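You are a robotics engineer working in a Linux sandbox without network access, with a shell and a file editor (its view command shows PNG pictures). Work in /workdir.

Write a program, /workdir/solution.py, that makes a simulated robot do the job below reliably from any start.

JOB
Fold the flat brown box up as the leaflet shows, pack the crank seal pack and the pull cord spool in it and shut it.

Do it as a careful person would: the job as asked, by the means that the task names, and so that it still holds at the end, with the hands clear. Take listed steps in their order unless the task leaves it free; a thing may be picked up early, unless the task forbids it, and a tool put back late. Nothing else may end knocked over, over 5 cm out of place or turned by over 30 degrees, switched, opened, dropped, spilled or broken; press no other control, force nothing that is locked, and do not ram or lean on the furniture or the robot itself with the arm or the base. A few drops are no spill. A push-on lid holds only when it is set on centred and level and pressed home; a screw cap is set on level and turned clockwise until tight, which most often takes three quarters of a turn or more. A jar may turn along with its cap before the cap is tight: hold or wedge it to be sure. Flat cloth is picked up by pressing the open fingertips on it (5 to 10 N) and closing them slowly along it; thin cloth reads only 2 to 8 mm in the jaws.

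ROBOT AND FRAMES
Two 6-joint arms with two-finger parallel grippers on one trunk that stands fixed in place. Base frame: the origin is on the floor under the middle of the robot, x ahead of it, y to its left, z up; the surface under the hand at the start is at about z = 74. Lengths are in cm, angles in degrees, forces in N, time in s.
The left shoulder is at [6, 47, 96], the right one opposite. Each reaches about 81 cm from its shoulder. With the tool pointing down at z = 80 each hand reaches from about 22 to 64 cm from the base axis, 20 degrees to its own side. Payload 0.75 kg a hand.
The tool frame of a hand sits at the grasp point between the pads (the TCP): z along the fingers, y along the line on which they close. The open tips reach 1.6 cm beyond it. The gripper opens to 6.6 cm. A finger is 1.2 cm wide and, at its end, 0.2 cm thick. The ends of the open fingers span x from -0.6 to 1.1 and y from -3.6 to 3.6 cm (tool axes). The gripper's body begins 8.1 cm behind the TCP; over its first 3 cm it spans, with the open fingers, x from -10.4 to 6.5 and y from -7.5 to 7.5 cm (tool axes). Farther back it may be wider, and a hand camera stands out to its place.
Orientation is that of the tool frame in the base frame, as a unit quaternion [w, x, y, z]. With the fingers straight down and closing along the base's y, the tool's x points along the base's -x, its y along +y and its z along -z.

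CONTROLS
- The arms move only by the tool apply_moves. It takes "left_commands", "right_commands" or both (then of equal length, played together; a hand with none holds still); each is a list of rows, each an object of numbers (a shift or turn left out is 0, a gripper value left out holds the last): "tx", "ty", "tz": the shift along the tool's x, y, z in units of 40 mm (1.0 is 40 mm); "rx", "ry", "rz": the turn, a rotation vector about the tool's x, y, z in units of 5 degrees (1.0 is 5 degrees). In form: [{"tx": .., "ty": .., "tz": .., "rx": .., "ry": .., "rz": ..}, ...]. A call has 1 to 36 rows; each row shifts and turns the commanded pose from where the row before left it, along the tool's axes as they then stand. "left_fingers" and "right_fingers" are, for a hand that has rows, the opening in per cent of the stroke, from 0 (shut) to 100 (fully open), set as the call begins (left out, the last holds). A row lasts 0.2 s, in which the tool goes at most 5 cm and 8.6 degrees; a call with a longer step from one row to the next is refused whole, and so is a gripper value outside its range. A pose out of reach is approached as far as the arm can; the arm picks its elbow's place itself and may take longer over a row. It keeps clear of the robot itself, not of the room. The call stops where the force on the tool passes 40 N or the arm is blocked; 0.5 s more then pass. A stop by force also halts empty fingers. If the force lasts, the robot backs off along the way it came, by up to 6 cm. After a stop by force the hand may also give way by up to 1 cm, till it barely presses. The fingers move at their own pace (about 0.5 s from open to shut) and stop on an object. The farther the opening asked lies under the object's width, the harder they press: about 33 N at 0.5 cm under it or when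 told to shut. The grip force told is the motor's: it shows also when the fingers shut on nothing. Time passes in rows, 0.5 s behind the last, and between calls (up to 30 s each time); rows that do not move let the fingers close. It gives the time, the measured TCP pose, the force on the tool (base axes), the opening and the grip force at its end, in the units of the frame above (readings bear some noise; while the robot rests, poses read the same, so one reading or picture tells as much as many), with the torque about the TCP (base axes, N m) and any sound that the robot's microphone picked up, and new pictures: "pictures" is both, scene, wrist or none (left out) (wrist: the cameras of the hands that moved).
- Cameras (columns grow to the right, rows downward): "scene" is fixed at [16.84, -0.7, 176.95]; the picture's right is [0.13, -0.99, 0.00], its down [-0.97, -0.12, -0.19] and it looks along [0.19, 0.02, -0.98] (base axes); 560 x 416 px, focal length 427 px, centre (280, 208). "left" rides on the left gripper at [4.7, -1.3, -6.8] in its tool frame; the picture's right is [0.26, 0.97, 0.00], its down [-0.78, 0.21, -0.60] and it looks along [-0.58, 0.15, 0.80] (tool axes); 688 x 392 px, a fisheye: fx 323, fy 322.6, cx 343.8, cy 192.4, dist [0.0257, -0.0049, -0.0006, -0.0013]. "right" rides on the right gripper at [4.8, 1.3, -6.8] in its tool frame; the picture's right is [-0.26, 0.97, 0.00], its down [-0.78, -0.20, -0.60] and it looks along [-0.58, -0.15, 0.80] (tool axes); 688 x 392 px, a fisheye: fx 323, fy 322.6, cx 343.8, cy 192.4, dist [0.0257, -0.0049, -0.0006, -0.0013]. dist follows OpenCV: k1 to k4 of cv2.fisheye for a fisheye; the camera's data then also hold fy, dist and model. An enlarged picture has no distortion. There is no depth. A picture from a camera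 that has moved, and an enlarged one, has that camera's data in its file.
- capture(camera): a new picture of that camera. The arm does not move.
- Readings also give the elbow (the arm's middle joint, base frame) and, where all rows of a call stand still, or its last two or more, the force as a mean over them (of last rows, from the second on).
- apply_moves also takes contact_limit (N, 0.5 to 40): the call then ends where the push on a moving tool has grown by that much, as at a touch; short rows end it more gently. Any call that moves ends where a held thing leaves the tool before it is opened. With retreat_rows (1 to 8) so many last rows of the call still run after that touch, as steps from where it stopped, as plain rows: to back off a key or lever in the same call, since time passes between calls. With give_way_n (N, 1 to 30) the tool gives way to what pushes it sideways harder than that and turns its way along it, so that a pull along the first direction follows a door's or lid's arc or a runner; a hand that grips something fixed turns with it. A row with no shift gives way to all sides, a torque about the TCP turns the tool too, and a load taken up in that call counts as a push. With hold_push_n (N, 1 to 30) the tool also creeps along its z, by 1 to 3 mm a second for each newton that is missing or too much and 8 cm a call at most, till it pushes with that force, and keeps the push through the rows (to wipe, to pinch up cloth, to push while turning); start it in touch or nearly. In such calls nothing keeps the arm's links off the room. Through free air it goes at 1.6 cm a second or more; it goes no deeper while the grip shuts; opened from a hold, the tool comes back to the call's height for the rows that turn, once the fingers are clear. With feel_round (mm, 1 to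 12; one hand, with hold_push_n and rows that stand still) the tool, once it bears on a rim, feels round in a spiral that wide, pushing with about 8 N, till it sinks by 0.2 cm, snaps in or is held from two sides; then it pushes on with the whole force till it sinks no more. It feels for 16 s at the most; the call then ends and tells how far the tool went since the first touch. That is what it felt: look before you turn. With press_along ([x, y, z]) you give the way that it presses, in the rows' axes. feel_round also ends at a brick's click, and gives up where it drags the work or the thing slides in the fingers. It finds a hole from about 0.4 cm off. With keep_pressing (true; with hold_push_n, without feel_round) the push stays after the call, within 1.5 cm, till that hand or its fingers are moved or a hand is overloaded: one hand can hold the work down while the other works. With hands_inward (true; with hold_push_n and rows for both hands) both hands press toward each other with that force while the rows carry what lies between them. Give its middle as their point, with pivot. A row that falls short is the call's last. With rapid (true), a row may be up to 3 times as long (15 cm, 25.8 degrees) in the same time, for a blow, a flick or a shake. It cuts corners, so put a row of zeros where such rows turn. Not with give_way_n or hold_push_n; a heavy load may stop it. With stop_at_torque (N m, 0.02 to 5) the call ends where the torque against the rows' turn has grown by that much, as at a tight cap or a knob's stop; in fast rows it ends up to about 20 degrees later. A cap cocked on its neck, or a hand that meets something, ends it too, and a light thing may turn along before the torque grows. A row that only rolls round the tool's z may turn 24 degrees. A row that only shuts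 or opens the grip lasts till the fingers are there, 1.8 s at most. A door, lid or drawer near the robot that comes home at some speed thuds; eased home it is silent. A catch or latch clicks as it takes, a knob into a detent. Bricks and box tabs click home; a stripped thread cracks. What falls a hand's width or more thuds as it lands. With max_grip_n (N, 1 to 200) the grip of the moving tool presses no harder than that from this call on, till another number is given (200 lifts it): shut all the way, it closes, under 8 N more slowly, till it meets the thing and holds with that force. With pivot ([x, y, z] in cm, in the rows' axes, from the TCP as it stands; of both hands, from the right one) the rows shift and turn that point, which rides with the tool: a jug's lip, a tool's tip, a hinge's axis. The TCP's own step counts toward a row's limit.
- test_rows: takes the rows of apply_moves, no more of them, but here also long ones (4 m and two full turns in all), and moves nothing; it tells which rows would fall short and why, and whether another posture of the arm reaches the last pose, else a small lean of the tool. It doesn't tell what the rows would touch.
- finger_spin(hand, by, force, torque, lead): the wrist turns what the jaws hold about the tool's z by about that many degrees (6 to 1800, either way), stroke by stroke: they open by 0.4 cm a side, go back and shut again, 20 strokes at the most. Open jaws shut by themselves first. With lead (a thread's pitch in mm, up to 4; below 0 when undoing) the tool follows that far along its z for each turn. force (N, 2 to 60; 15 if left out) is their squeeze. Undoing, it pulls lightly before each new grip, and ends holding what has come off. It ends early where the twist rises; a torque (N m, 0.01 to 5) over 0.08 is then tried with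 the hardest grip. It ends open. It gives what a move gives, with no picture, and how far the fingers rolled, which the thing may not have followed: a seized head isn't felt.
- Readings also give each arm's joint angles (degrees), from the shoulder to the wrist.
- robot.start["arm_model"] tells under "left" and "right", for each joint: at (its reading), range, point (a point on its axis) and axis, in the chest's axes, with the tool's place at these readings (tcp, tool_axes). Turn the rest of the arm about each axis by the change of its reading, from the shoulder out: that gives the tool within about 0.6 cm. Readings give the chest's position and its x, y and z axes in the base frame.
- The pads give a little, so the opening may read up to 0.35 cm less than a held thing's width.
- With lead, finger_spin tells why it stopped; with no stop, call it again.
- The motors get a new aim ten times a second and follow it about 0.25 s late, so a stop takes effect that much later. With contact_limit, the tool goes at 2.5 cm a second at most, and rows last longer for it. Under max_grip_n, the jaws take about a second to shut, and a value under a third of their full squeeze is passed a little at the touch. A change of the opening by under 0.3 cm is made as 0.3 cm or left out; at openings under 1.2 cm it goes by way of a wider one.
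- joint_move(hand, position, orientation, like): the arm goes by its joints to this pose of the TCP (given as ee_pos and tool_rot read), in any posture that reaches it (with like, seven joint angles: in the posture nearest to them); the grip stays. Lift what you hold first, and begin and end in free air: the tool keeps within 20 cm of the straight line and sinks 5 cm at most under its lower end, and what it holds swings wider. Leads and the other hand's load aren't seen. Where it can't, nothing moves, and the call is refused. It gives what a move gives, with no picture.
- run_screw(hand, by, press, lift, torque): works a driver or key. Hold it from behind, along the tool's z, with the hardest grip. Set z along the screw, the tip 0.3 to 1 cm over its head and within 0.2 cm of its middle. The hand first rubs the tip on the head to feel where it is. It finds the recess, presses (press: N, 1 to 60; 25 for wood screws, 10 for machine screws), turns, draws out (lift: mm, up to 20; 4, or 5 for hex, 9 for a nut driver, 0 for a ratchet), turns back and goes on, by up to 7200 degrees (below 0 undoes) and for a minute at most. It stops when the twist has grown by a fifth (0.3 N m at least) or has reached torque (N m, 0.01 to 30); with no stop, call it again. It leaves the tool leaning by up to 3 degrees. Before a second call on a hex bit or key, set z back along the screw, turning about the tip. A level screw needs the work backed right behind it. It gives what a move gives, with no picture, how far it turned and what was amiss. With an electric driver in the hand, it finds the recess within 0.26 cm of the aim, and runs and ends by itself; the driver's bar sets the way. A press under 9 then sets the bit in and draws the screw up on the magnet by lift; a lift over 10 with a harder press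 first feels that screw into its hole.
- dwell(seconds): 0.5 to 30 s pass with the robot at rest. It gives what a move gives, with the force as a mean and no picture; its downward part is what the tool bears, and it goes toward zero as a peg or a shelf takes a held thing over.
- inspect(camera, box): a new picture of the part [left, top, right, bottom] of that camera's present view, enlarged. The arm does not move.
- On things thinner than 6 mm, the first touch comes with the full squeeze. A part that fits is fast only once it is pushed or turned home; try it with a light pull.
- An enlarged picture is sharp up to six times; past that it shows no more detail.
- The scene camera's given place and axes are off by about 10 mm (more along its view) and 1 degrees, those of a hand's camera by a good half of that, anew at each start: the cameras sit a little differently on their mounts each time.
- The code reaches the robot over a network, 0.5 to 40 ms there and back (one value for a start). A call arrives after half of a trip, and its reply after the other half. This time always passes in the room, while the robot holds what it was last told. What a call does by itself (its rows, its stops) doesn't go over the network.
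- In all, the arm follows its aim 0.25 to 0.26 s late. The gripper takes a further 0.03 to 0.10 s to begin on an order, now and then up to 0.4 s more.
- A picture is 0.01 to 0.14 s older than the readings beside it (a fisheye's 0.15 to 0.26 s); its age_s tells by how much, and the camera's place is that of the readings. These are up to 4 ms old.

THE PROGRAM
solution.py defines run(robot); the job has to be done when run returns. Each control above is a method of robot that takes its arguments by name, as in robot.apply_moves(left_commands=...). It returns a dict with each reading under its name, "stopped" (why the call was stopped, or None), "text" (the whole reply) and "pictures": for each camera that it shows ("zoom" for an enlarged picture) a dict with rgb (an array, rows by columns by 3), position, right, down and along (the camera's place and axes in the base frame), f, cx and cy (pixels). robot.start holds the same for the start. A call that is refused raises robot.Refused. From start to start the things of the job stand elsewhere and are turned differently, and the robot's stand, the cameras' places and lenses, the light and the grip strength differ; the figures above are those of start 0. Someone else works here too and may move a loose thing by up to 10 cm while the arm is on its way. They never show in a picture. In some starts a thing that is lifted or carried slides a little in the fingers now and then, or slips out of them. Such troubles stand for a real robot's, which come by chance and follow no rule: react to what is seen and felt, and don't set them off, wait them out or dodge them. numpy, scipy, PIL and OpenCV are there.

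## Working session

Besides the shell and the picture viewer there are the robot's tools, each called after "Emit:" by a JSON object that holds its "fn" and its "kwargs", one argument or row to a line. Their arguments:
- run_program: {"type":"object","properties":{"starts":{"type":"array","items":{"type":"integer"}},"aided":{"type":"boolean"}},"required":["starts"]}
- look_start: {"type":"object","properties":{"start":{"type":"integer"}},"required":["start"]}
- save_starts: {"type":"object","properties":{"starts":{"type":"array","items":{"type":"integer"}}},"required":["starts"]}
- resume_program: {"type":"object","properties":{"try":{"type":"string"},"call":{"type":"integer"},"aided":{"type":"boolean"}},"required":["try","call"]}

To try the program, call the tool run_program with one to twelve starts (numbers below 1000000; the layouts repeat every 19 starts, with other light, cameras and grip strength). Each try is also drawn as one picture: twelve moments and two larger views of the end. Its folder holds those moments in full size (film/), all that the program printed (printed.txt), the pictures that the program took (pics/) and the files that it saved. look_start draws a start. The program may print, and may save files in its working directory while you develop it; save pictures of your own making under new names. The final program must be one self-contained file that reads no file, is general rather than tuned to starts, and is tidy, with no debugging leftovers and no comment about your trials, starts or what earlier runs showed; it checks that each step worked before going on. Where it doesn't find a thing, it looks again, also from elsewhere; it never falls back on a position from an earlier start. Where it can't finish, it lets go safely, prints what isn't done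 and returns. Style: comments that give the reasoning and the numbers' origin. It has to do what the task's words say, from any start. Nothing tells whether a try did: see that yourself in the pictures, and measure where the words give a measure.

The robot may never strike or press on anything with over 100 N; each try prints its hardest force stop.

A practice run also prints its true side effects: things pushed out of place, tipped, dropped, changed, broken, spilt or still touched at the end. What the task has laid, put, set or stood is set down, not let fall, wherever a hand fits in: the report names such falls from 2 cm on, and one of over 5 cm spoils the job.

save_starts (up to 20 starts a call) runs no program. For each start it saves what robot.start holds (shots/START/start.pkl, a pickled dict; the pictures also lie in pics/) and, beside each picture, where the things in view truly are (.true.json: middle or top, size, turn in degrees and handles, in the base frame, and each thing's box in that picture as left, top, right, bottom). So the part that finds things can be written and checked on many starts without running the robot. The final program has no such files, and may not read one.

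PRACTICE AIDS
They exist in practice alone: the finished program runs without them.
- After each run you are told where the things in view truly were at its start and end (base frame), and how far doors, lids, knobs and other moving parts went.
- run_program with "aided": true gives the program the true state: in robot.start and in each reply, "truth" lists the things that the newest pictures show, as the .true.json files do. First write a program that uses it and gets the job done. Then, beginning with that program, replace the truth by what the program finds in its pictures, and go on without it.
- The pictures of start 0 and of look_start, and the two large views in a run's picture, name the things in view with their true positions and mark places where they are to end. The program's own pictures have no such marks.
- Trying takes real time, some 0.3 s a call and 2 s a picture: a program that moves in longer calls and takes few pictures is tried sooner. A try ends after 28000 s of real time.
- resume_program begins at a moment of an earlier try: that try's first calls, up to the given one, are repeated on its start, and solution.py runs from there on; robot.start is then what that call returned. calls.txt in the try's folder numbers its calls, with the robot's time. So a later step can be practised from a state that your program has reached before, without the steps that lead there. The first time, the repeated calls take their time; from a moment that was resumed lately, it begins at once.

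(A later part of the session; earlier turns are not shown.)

```bash
cd /workdir && cat src/h_steps.py
```

```text
from g_acts import *  #dev


# ---------------------------------------------------------------- the leaflet's steps

class Step:
    """One step of the job.

    ways(angles) lists the ways to do it, the best first, as (hold or None, act). `result` has
    the angles that it should leave, first those of the creases that it works on (`worked` of
    them), which are then measured to `within` degrees. gain(angles) is how far the step has
    got; it is repeated till that reaches `wanted`, and after `tries` goes `least` will do.
    """

    def __init__(self, name, ways, result, wanted, least=None, gain=None, worked=1, within=2.5, tries=4):
        self.name, self.ways, self.result, self.within, self.tries = name, ways, result, within, tries
        self.title = "pack the " + name if name in CORNERS else name
        self.creases = list(result)[:worked]
        self.gain = gain or (lambda angles: angles[self.creases[0]])
        self.wanted, self.least = wanted, wanted if least is None else least


def side_steps(s):
    side, name = "side" + mark(s), "the far side" if s > 0 else "the near side"

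    def ways(stroke):
        return lambda angles: [
            (hold(OTHER[hand], (-3.5 * s, -3 * own), leans, 22), stroke(hand, side_swing(hand, s, lean, roll), angles[side]))
            for lean in (18, 33) for roll in (-90, 90) for hand, own in SIDE.items()
            for leans in ((3 + 7 * s, 32 * own, 0), (15, 48 * own, 90 * own))]

    # Under 86 degrees, the ears stand in the way of the front wall's roll.
    return [Step("lift " + name, ways(lift_side), {side: 32}, 25, within=4, tries=7),
            Step("fold up " + name, ways(fold_side), {side: 89, "front ear" + mark(s): -30, "back ear" + mark(s): -30},
                 86, 83, within=1, tries=3)]


def ear_step(s, t):
    def ways(angles):
        holds = {"left": [hold("left", (0, 15), (0, -25, 0), 15), hold("left", (-3 * s, 22), (10, -35, 0), 15)],
                 "right": [hold("right", (0, -15), (0, 25, 0), 15), hold("right", (-4 * s, -18), (10, 40, 90), 15)]}
        acts = [fold_ear(hand, angles, s, t, flip) for hand in HANDS for flip in (1, -1)]
        return [(holds[OTHER[act.hand]][i], act) for i in (0, 1) for act in acts]

    # Once in, an ear is card against card to the cameras: they only show that it is no longer out.
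    ear = ("back ear" if t > 0 else "front ear") + mark(s)
    return Step(f"fold in the {'far' if s > 0 else 'near'} {ear[:-1]}", ways, {ear: 87, "side" + mark(s): 87}, 70, within=None)


def edge_height(panel, v):
    return lambda angles: on_panel(angles, panel, 0, v)[2] - CARD / 2


# Once the tabs are in their slots, they hold the front wall, the front ears and the sides so.
LOCKED = {"front": 89.6, "top": 81, "inner": 98.5, "front ear+": 89.6, "front ear-": 89.6, "side+": 89.3, "side-": 89.3}


def front_steps():
    held = hold("left", (0, 4.5), (0, -40, 0), 20)
    height = edge_height("inner", -19.77)

    def lift(angles):
        # The inner wall bends at its two top creases, 6.2 cm from its edge.
        return [(held, pry("right", Swing(attitude(0, 14, 0), (0, -13.57), (0, -1)), 6.2, height(angles), 50, 12))]

    def stand(angles):
        return [(held, raise_wall("right", Swing(attitude(0, 40, 0), (0, -HALF_V), (0, -1)), 12.12, 9.5, 2.5))]

    return [Step("lift the front wall's edge", lift, {"top": 13, "inner": 3}, 1.0, gain=height, within=4, tries=7),
            Step("stand the front wall up", stand, {"front": 45, "top": 13, "inner": 3}, 33, within=4),
            Step("roll the front wall over the ears", lambda angles: [(held, roll_front(angles))],
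                 LOCKED, 2, 1, gain=lambda facts: facts["clicks"], worked=3, within=None)]


def back_steps():
    holds = [hold("right", (0, -1), leans, 20) for leans in ((0, 15, 0), (15, 25, 0))]
    height = edge_height("flap", 32.67)

    def lift(angles):
        acts = [pry("left", Swing(attitude(0, -14, roll), (0, 27.17), (0, 1)), 5.5, height(angles), 45, 10.5) for roll in (0, 180)]
        return [(held, act) for act in acts for held in holds]

    def stand(angles):
        acts = [raise_wall("left", Swing(attitude(0, -35, roll), (0, HALF_V), (0, 1)), 25.02, 21.5, 1) for roll in (0, 180)]
        return [(held, act) for act in acts for held in holds]

    return [Step("lift the lid's edge", lift, {"flap": 16}, 1.0, gain=height, within=4, tries=7),
            Step("stand the back wall up", stand, {"back": 36, "flap": 17, "lid": 0}, 24, within=1.5)]


def lid_holds(v, force):
    return [hold("right", (0, v), (0, lean, roll), force, OPEN) for lean in (22, 31) for roll in (90, -90)]


def wing_steps(s):
    wing, name = "wing" + mark(s), "the far wing" if s > 0 else "the near wing"

    def ways(stroke, tilts):
        return lambda angles: [(held, act) for act in [stroke(angles, s, tilt, -1) for tilt in tilts] for held in lid_holds(1, 26)]

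    return [Step("turn up " + name, ways(turn_wing, (30, 20) if s > 0 else (15, 25)), {wing: 65}, 52, within=4),
            Step("fold in " + name, ways(pinch_wing, (14, 22)), {wing: 94.5, "back": 32}, 89.5, 86.5, within=1.5)]


def flap_step():
    def ways(angles):
        return [(held, act) for act in [turn_flap(angles, tilt, -1) for tilt in (25, 12, 35)] for held in lid_holds(-1.5, 22)]
    return Step("fold in the lid's flap", ways, {"flap": 57}, 45, within=3)


# Where the things go (u, v, turn): clear of each other, the fingers, the wings and the flap.
SPOTS_IN_BOX = {PACK: (-2.2, 0.4, 90), SPOOL: (3.9, 0.2, 0)}


def pack_step(name):
    u, v, turn = SPOTS_IN_BOX[name]
    acts = [set_down("right", tilt, CARD, (u, v, turn + flip)) for tilt in (0, 15, -15) for flip in (0, 180)]
    return Step(name, lambda angles: [(None, act) for act in acts], {}, 0, tries=6)


def shut_step():
    return Step("shut the lid", lambda angles: [(None, shut_lid(angles, 48, roll)) for roll in (90, -90)],
                {"lid": 91, "back": 89, "flap": 86}, 176, 172, gain=lambda angles: angles["lid"] + angles["back"],
                worked=2, within=2, tries=3)


def all_steps():
    return [*side_steps(1), *side_steps(-1), *(ear_step(s, t) for t in (-1, 1) for s in (1, -1)),
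            *front_steps(), *back_steps(), *wing_steps(1), *wing_steps(-1), flap_step(),
            pack_step(PACK), pack_step(SPOOL), shut_step()]
```

```bash
cd /workdir && cat src/f_rig.py
```

```text
from e_room import *  #dev


# ---------------------------------------------------------------- moving

def station(point, R, push=(0, 0, 0), contact=TIP):
    """A tool pose that brings `contact` (tool frame) to a point, and the push of the fingers there."""
    return (vec(point) - R @ contact, R), vec(push)


def in_room(place, *stations):
    """Stations of a thing's frame in the base frame, with the thing at this place."""
    frame = on_table(place)
    return [(compose(frame, pose), frame[1] @ push) for pose, push in stations]


class Act:
    """What a hand does in one go, in the frame of what it works on.

    It comes to `start` through free air with the jaws `opening` wide and then runs its legs.
    `helper` is the start and opening of the other hand, if that joins in.
    """

    def __init__(self, hand, start, opening, helper=None):
        self.hand, self.legs, self.last = hand, [], start
        self.starts = {hand: (start, opening), **({OTHER[hand]: helper} if helper else {})}

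    def then(self, speed, *stations, other=None, opening=None, **options):
        """Add a leg through stations, at `speed` cm a row; options are those of Rig.perform."""
        paths = {self.hand: stations, **({OTHER[self.hand]: other} if other else {})}
        self.legs.append((speed, paths, opening, options))
        self.last = stations[-1] if stations else self.last
        return self

    def poses(self, hand):
        """Every pose of one hand, with its opening."""
        (pose, _), opening = self.starts[hand]
        poses = [(pose, opening)]
        for _, paths, width, _ in self.legs:
            opening = opening if width is None or hand != self.hand else width
            poses += [(pose, opening) for pose, _ in paths.get(hand, ())]
        return poses

    def balls(self, hand, first=0):
        """The room that one hand takes up, thinned out to one ball a cubic centimetre."""
        balls = np.vstack([hand_balls(hand, *pose) for pose in self.poses(hand)[first:]])
        return balls[np.unique(np.round(balls), axis=0, return_index=True)[1]]


class Rig:
    """Both arms, moved by true poses, and the cameras."""

    def __init__(self, robot):
        self.robot, self.reply = robot, robot.start
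        self.arms = {hand: Arm(hand, robot.start) for hand in HANDS}
        self.scene, self.room = Scene(self.arms), Room()
        self.latest = {c: View(c, robot.start["pictures"][c], self.arms.get(c)) for c in (*HANDS, "scene")}
        self.clicks = 0
        self.holding = None    # the act by which a hand is pressing the box down
        self.jolted = []    # an idle hand whose commanded pose was reset by the other's stop

    def take(self, reply):
        self.reply = reply
        self.clicks += sum(line.count("click") for line in reply["text"].splitlines() if "heard" in line)
        for arm in self.arms.values():
            arm.read(reply)

    def play(self, paths, fingers=None, wait=0, free=False, laden=False, **options):
        """Run paths (hand: list of motor angles and push) together; False if they were cut short.

        fingers gives openings in cm; wait adds rows at rest; free says that nothing is touched
        on the way, so that the joints' lag can be learned from it. The robot also stops when card
        merely slides through the jaws; that counts only if the hand is `laden`, meant to hold on.
        """
        paths, self.jolted = {**{hand: [] for hand in self.jolted}, **paths}, []
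        count = max(max(len(path) for path in paths.values()) + wait, 1)
        paths = {hand: list(path) or [(self.arms[hand].goal, self.arms[hand].push)] for hand, path in paths.items()}
        paths = {hand: path + path[-1:] * (count - len(path)) for hand, path in paths.items()}
        for hand, width in (fingers or {}).items():
            options[hand + "_fingers"] = float(np.clip(100 * width / OPEN, 0, 100))
        before = {hand: self.arms[hand].q for hand in paths}
        for i in range(0, count, 36):
            rows = {hand + "_commands": self.arms[hand].rows(path[i:i + 36]) for hand, path in paths.items()}
            self.take(self.robot.apply_moves(**rows, **options))
            trace(self, paths)  #dev
            stopped = self.reply["stopped"] or ""
            if stopped or "out of reach" in self.reply["text"]:
                for hand, arm in self.arms.items():
                    if hand in paths:
                        arm.resync()
                    elif stopped:
                        arm.command, self.jolted = arm.read_pose, [hand]
                if laden or "left the tool" not in stopped:
                    return False
                row = re.search(r"row (\d+)", stopped)
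                done = min(i + (int(row[1]) if row else 36), count) - 1
                return self.play({hand: path[done:] for hand, path in paths.items()}, **options)
        for hand in paths:
            if free and not self.arms[hand].astray():
                self.arms[hand].learn_lag(self.arms[hand].q - before[hand])
        return True

    def path(self, hand, stations, speed, turn):
        """A path through stations of the base frame, in straight lines."""
        arm = self.arms[hand]
        path = [(arm.goal, arm.push)]
        for pose, push in stations:
            q, before = path[-1]
            leg = arm.straight(q, pose, speed, turn)
            # A push grows by 3 N a row at most.
            leg += leg[-1:] * (int(norm(push - before) / 3) + 1 - len(leg))
            path += [(q, before + (push - before) * (i + 1) / len(leg)) for i, q in enumerate(leg)]
        return path[1:]

    def move(self, speed, stations, turn=7.0, **options):
        """Take the hands through their stations (hand: list) at `speed` cm and `turn` degrees a row."""
        return self.play({hand: self.path(hand, way, speed, turn) for hand, way in stations.items()}, **options)

    def perform(self, act, place, confirm=None):
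        """Run an act's legs on a thing at this place; Trouble as soon as one goes wrong.

        Besides the options of `play`, a leg may have `relax` (stop pushing first, where the
        hand now is), `grip` (the least and greatest opening that means "held") and `expect`
        (which is handed to `confirm` after the leg).
        """
        arm = self.arms[act.hand]
        for speed, paths, opening, options in act.legs:
            options = dict(options, fingers=None if opening is None else {act.hand: opening}, laden="grip" in options)
            (least, most), expected = options.pop("grip", (-1, 99)), options.pop("expect", None)
            if options.pop("relax", False):
                arm.goal, arm.push = arm.q.copy(), np.zeros(3)
            if not self.move(speed, {hand: in_room(place, *way) for hand, way in paths.items()}, **options):
                raise Trouble(f"the {act.hand} hand was stopped ({self.reply['stopped'] or 'out of reach'})")
            if options.get("free") and arm.astray():
                raise Trouble(f"the {act.hand} hand has met something")
            if not least <= arm.opening <= most:
                raise Trouble(f"the {act.hand} hand's grip reads {arm.opening} cm")
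            if expected:
                confirm(expected)

    def back_off(self, hand, opening):
        """Stop pushing, let go, and draw the fingers out the way they point, then upward."""
        arm = self.arms[hand]
        arm.goal, arm.push = arm.q.copy(), np.zeros(3)
        self.play({hand: []})
        self.play({hand: []}, {hand: opening}, wait=2, max_grip_n=200)
        for back, up in ((4, 0), (2, 5), (0, 3)):
            p, R = arm.true_pose(arm.goal)
            pose = p - back * R[:, 2] + up * UP, R
            if arm.motor_angles(pose, arm.goal) is not None and self.room.fixed_gaps(pose[0] - 10 * R[:, 2]) > 3:
                self.move(1.2, {hand: [(pose, np.zeros(3))]})

    def free_hands(self):
        """After trouble: every hand that is at the work draws back, the one that holds the box down last."""
        for hand, arm in self.arms.items():
            if not self.is_holding(hand) and self.clearance(hand, [arm.q], arm.opening)[0] < 2:
                self.back_off(hand, OPEN if arm.opening > 3 else 3)
        self.let_go()

    def from_other(self, hand, balls):
        other = self.arms[OTHER[hand]]
        return ball_gaps(balls, arm_balls(other, other.goal, other.opening))

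    def clearance(self, hand, angles, opening, load=None):
        """For each set of motor angles, how far the arm stays from everything but its load (cm)."""
        balls = np.vstack([arm_balls(self.arms[hand], q, opening) for q in angles])
        points, (p, R) = balls[:, :3], on_table(self.scene.place)
        gaps = [*card_gaps((points - p) @ R, self.scene.angles).values(), points[:, 2] - TABLE,
                *(thing_gaps(*thing, points) for thing in self.room.things.items() if thing[0] != load),
                self.room.fixed_gaps(points) + 1]
        gaps = np.minimum(np.min(gaps, 0) - balls[:, 3], self.from_other(hand, balls) - 0.5)
        return gaps.reshape(len(angles), -1).min(1)

    def route(self, hand, q1, opening):
        """Joint sweeps from where the hand is to q1 that keep 2.5 cm clear, or nearly; else None."""
        arm = self.arms[hand]
        q0 = arm.goal

        def raised(q, back, up):
            p, R = arm.true_pose(q)
            return arm.motor_angles((p - back * R[:, 2] + up * UP, R), q)

        def slack(vias):
            path = [q for a, b in zip([q0] + vias, vias + [q1]) for q, _ in arm.sweep(a, b, 2.5, 10)]
            tips = np.array([arm.fk(q)[0] for q in path])
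            # Near its two ends the way may be as tight as they are.
            wanted = np.min([np.minimum(2.5, gap - 0.3 + 0.2 * np.linalg.norm(tips - arm.fk(q)[0], axis=1))
                             for q, gap in zip((q0, q1), ends)], 0)
            return (self.clearance(hand, path, opening) - wanted).min()

        ends = self.clearance(hand, (q0, q1), opening)
        rises = ((0, 0), (6, 0), (0, 7), (6, 7), (4, 14))
        lists = [[raised(q, *rise) for q, rise in ((q0, a), (q1, b)) if any(rise)] for a in rises for b in rises]
        lists = sorted((vias for vias in lists if all(q is not None for q in vias)), key=len)
        middle = (q0 + q1) / 2
        detours = [q for q in (raised(middle, 0, 12), raised(middle, 10, 15), arm.rest) if q is not None]
        lists += [vias[:1] + [q] + vias[1:] for q in detours for vias in lists if len(vias) != 1]
        best = (-np.inf, None)
        for vias in lists:
            best = max(best, (slack(vias), vias), key=lambda b: b[0])
            if best[0] >= 0:
                break
        if best[0] > -1.2:
            return [row for a, b in zip([q0] + best[1], best[1] + [q1]) for row in arm.sweep(a, b)]

    def travel(self, hand, q, opening=OPEN, polite=False):
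        """Bring a hand through free air to motor angles q; an idle other hand makes way, unless `polite`."""
        arm, other = self.arms[hand], OTHER[hand]
        if np.abs(q - arm.goal).max() < 0.5 and abs(opening - arm.opening) < 0.3:
            return
        crowded = self.from_other(hand, arm_balls(arm, q, opening)).min() < 0.5
        rows = None if crowded else self.route(hand, q, opening)
        if rows is None and not polite and not self.is_holding(other):
            self.retire(other)
            rows = self.route(hand, q, opening)
        if rows is None:
            raise Trouble(f"no free way for the {hand} hand")
        if not self.play({hand: rows}, {hand: opening}, free=True):
            self.back_off(hand, opening)
            raise Trouble(f"the {hand} hand was stopped on its way")
        if arm.astray():
            # Then the robot's commanded pose isn't the one reckoned with, but where the joints tell.
            log("ASTRAY", hand)  #dev
            arm.command = arm.fk(arm.q - arm.expected_lag(arm.q))
            self.play({hand: []}, wait=2)

    def retire(self, hand):
        self.travel(hand, self.arms[hand].rest, polite=True)

    def clear_away(self):
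        self.let_go()
        for hand, arm in self.arms.items():
            self.travel(hand, arm.rest)

    def is_holding(self, hand):
        return self.holding is not None and self.holding.hand == hand

    def make_way(self, hand, poses):
        """Send the other hand off if it is idle and within 2 cm of these poses (with openings) of this one."""
        arm = self.arms[hand]
        balls = np.vstack([arm_balls(arm, arm.ik(pose), opening) for pose, opening in poses])
        if self.from_other(hand, balls).min() < 2 and not self.is_holding(OTHER[hand]):
            self.retire(OTHER[hand])

    def approach(self, act, place):
        """Bring the act's hands to their starts."""
        if len(act.starts) == 1:
            self.make_way(act.hand, [(compose(on_table(place), pose), w) for pose, w in act.poses(act.hand)])
        for hand, (start, opening) in act.starts.items():
            q = self.arms[hand].motor_angles(in_room(place, start)[0][0])
            if q is None:
                raise Trouble(f"the {hand} hand cannot reach its work")
            self.travel(hand, q, opening)

    def let_go(self):
        """Lift the hand that holds the box down."""
        if self.holding is not None:
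            hand, arm = self.holding.hand, self.arms[self.holding.hand]
            p, R = arm.true_pose()
            poses = [(p + up * UP, R) for up in (0.3, 8.5)]
            self.make_way(hand, [(pose, arm.opening) for pose in poses])
            self.holding = None
            self.move(2, {hand: [(pose, np.zeros(3)) for pose in poses]})

    def viewpoints(self, hand, target, distance=26):
        """Motor angles from which the hand's camera sees a point, those from straight above first."""
        arm = self.arms[hand]
        sights = [-UP] + [rot_z(a) @ rot_y(tilt) @ -UP for tilt in (22, 42) for a in range(0, 360, 45)]
        found = []
        for sight, spin in itertools.product(sights, range(0, 360, 45)):
            # The fingers take up the picture's lower part, so the point is put 15 degrees above its middle.
            camera = target - distance * sight, axes(sight, (cosd(spin), sind(spin), 0)) @ rot_x(-15)
            q = arm.motor_angles(compose(camera, invert(arm.mount())))
            if q is not None and spare(q) > 1.5 and abs(q[3]) < 120:
                found.append(q)
        return [q for q, gap in zip(found, self.clearance(hand, found, OPEN) if found else ()) if gap > 3]

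    def views(self, *cameras):
        # A picture can be a quarter of a second old, so the arms first come to rest.
        self.take(self.robot.dwell(seconds=0.5))
        for c in cameras:
            self.latest[c] = View(c, self.robot.capture(camera=c)["pictures"][c], self.arms.get(c), self.latest[c].picture.gain)
        return [self.latest[c] for c in cameras]

    def shots(self, views):
        return [(view.picture, view.world_pose(self.scene.state)) for view in views]
```

```bash
cd /workdir && cat src/l_job.py; for n in 4 9 13 17 18; do echo "=== $n"; grep -A16 "STEP lift the lid" runs/057_start$n/log.txt | cut -c1-160 | grep -E "STEP|PLAN|L\[.*(0\.8|4\.[0-9]*)\]"; done
```

```text
from k_move import *  #dev


# ---------------------------------------------------------------- the job

class Job:
    def __init__(self, robot):
        self.rig = Rig(robot)
        self.scene, self.room = self.rig.scene, self.rig.room
        self.eyes, self.planner = Eyes(self.rig), Planner(self.rig)
        self.porter = Porter(self.rig, self.eyes, self.planner)
        self.todo = all_steps()

    def begin(self):
        self.eyes.survey()
        # The leaflet leaves it free which side goes up first.
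        orders = self.todo, self.todo[2:4] + self.todo[:2] + self.todo[4:]
        self.todo = min(orders, key=lambda steps: self.planner.plan(steps, self.scene.angles, self.scene.place)[0])

    def work(self):
        while self.todo:
            step = self.todo[0]
            checkpoint(self)  #dev
            (self.pack if step.name in CORNERS else self.fold)(step)
            self.todo.pop(0)

    def attempt(self, action, *arguments):
        """Do something that may go wrong. If it does, the hands let go and the answer is None."""
        try:
            return action(*arguments) or True
        except (Trouble, self.rig.robot.Refused) as trouble:
            print("Trouble:", trouble)
            log("TROUBLE", trouble)  #dev
            self.rig.free_hands()

    def arrange(self, step):
        """Slide the box and move things aside till a step can be done; returns its ways and their costs."""
        planner, slides = self.planner, 0
        for _ in range(14):
            place, angles = self.scene.place.copy(), self.scene.angles
            cost, places, aside = planner.plan(self.todo, angles, place)
            weighed = planner.weigh(step, angles, place[None])
            costs = planner.without(weighed, [step.name])[:, 0]
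            log("PLAN", round(cost, 2), places[0], aside, costs)  #dev
            # A slide that ended near its target, or the third one, has done enough if the step is in reach.
            if costs.min() < np.inf and (places[0] is place and not aside or slides and apart(places[0], place) < 2 or slides > 2):
                return weighed[0], costs
            if cost == np.inf:
                break
            if aside:
                self.porter.park(aside[0], places)
            elif (apart(places[0], place) > 0.8 and planner.without(planner.weigh(step, angles, places[0][None]), [step.name]).min() < np.inf
                  and self.porter.slide(places[0], places)):
                slides += 1
            else:
                planner.rule_out(step, places[0], 2.2)
        raise Trouble(f"no place found for the box from which to {step.title}")

    def press(self, held):
        """Hold the box down in the given way, or let it go; False if things weren't where they were thought to be."""
        rig = self.rig
        if held is not rig.holding:
            rig.let_go()
            if held:
                rig.approach(held, self.scene.place)
                if not self.eyes.look(held.hand):
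                    return False
                rig.holding = held
                rig.perform(held, self.scene.place)
        return True

    def set_up(self, step, failures):
        """Bring the box and the hands to a step's start. Returns the number of the way chosen and its act."""
        for _ in range(5):
            ways, costs = self.arrange(step)
            number = int(np.argmin([cost + 0.4 * failures.count(i) for i, cost in enumerate(costs)]))
            held, act = ways[number]
            log("WAY", number, act.hand, costs[number])  #dev
            failures.append(number)
            if self.press(held):
                self.rig.approach(act, self.scene.place)
                if self.eyes.look(*act.starts):
                    return step.ways(self.scene.angles)[number][1]
            failures.pop()
        raise Trouble("the box does not stay where it is seen")

    def gain(self, step, changes=()):
        return step.gain({**self.scene.angles, "clicks": self.rig.clicks, **dict(changes)})

    def fold(self, step):
        """Do a step of the leaflet, measure what came of it, and do it again till that is enough."""
        scene, tried = self.scene, []
        for _ in range(step.tries):
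            if self.gain(step) >= step.wanted:
                return
            act = self.attempt(self.set_up, step, tried)
            if not act:
                self.eyes.look()
                continue
            before = scene.angles
            went = self.attempt(self.rig.perform, act, scene.place.copy(), self.eyes.confirm)
            felt = went and step.within is None and self.gain(step, step.result) >= step.wanted
            scene.loosen(0.7, [crease for crease, angle in before.items() if angle > 5])
            scene.unsettle(0.6, 1.5)
            for crease, angle in step.result.items():
                change = angle - before[crease]
                if went and (felt or step.within):
                    scene.expect(crease, angle, 2 if felt else max(6, abs(change) / 2.5))
                else:
                    scene.expect(crease, angle - change / 2, max(6, abs(change) / 2))
            if felt and step.result is LOCKED:
                scene.lock(LOCKED)
            self.eyes.look(*act.starts)
            self.eyes.measure(step.creases, step.within or 8)
            log("RESULT", step.name, went, round(self.gain(step), 1))  #dev
        if self.gain(step) < step.least:
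            raise Trouble(f"failed to {step.name}")

    def put_in(self, step):
        self.rig.let_go()
        self.eyes.look()
        self.arrange(step)
        name, place = step.name, self.scene.place
        u, v, turn = SPOTS_IN_BOX[name]
        goal = vec(*placed(place[None], vec(u, v, 0)[None])[0, 0, :2], place[2] + turn, 0)
        # If no one grip reaches both the thing and the box, it is first set down on the way.
        # If it cannot even be picked up, the box is in the hand's way and has to go farther off.
        if not (self.porter.carry(name, goal[None]) or self.porter.park(name, [place])):
            thing = self.room.things[name]
            self.planner.rule_out(step, thing, norm(thing[:2] - place[:2]) + 4, np.inf)

    def pack(self, step):
        """Put a thing in the box, and again if it is not then seen on its spot."""
        name = step.name
        for tries_left in reversed(range(step.tries)):
            self.attempt(self.put_in, step)
            p, R = compose(invert(on_table(self.scene.place)), on_table(self.room.things[name]))
            u, v, turn = SPOTS_IN_BOX[name]
            skew = (name == PACK) * abs(sind(atan2d(R[1, 0], R[0, 0]) - turn))
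            corners = p + CORNERS[name] @ R.T
            log("PACKED", name, p, skew)  #dev
            # Within 1 cm of its spot it leaves room for the other thing; at the least it must clear the wings and the flap.
            clear = (np.abs(corners[:, 0]) < 7.6).all() and (np.abs(corners[:, 1] - 0.5) < 6.4).all()
            if clear and (norm(p[:2] - (u, v)) + 5 * skew < 1.2 or tries_left < 3 or name == SPOOL):
                del self.room.things[name]
                return
        raise Trouble(f"failed to pack the {name}")


def run(robot):
    job = Job(robot)
    if job.attempt(job.begin):
        job.attempt(job.work)
    job.attempt(job.rig.clear_away)
    if job.todo:
        print("Not done:", "; ".join(step.title for step in job.todo))
    else:
        print("The box is folded, packed and shut.")
=== 4
STEP lift the lid's edge call 335 t592 cpu69 {'inner': 99, 'top': 80, 'front': 90, 'fe-': 90, 'fe+': 90, 'side+': 90, 'be+': 88, 'side-': 89, 'be-': 88}
PLAN 1.24 [36.06  4.31  7.47] () [0.01 0.02  inf  inf]
#351 t619 n23 L[ 0.   27.86  4.71] e[-0.04 -0.59  0.23] F[ 1  0 -5] o6.6 flap=18
=== 9
STEP lift the lid's edge call 304 t549 cpu74 {'side-': 90, 'be-': 89, 'fe-': 90, 'front': 90, 'top': 80, 'side+': 90, 'inner': 99, 'be+': 88, 'fe+': 90}
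PLAN 0.34 [35.09  1.58 -8.54] () [0.   0.19  inf  inf]
#320 t575 n23 L[-0.   27.86  4.68] e[-0.06 -0.38  0.09] F[-1  6  0] o6.6 flap=50
=== 13
STEP lift the lid's edge call 371 t652 cpu74 {'be-': 88, 'side-': 89, 'be+': 88, 'fe-': 90, 'side+': 89, 'front': 90, 'inner': 98, 'top': 81, 'fe+': 90}
PLAN 0.26 [39.39 -1.85  0.27] () [0.   0.38  inf  inf]
#387 t678 n23 L[-0.   27.86  4.63] e[-0.22 -0.85  0.3 ] F[-1  1 -2] o6.6 flap=16 box[39.3 -1.1  0. ]
=== 17
STEP lift the lid's edge call 326 t595 cpu69 {'side+': 90, 'be+': 87, 'front': 90, 'side-': 90, 'be-': 88, 'fe+': 90, 'top': 80, 'fe-': 90, 'inner': 99}
PLAN 1.26 [31.67 10.29 -8.22] () [0.17 0.02 0.28 0.3 ]
#341 t618 n23 L[-0.   27.86  4.67] e[ 0.04 -0.73 -0.07] F[ 2  0 -5] o6.6 flap=12
=== 18
STEP lift the lid's edge call 311 t561 cpu66 {'be+': 88, 'side+': 90, 'be-': 88, 'side-': 90, 'front': 90, 'fe+': 90, 'top': 80, 'inner': 99, 'fe-': 90}
PLAN 1.1 [36.06  4.04  0.24] () [0.  0.1 inf inf]
#327 t587 n23 L[-0.   27.86  4.66] e[-0.25 -0.78  0.13] F[-1  0 -4] o6.6 flap=15
```

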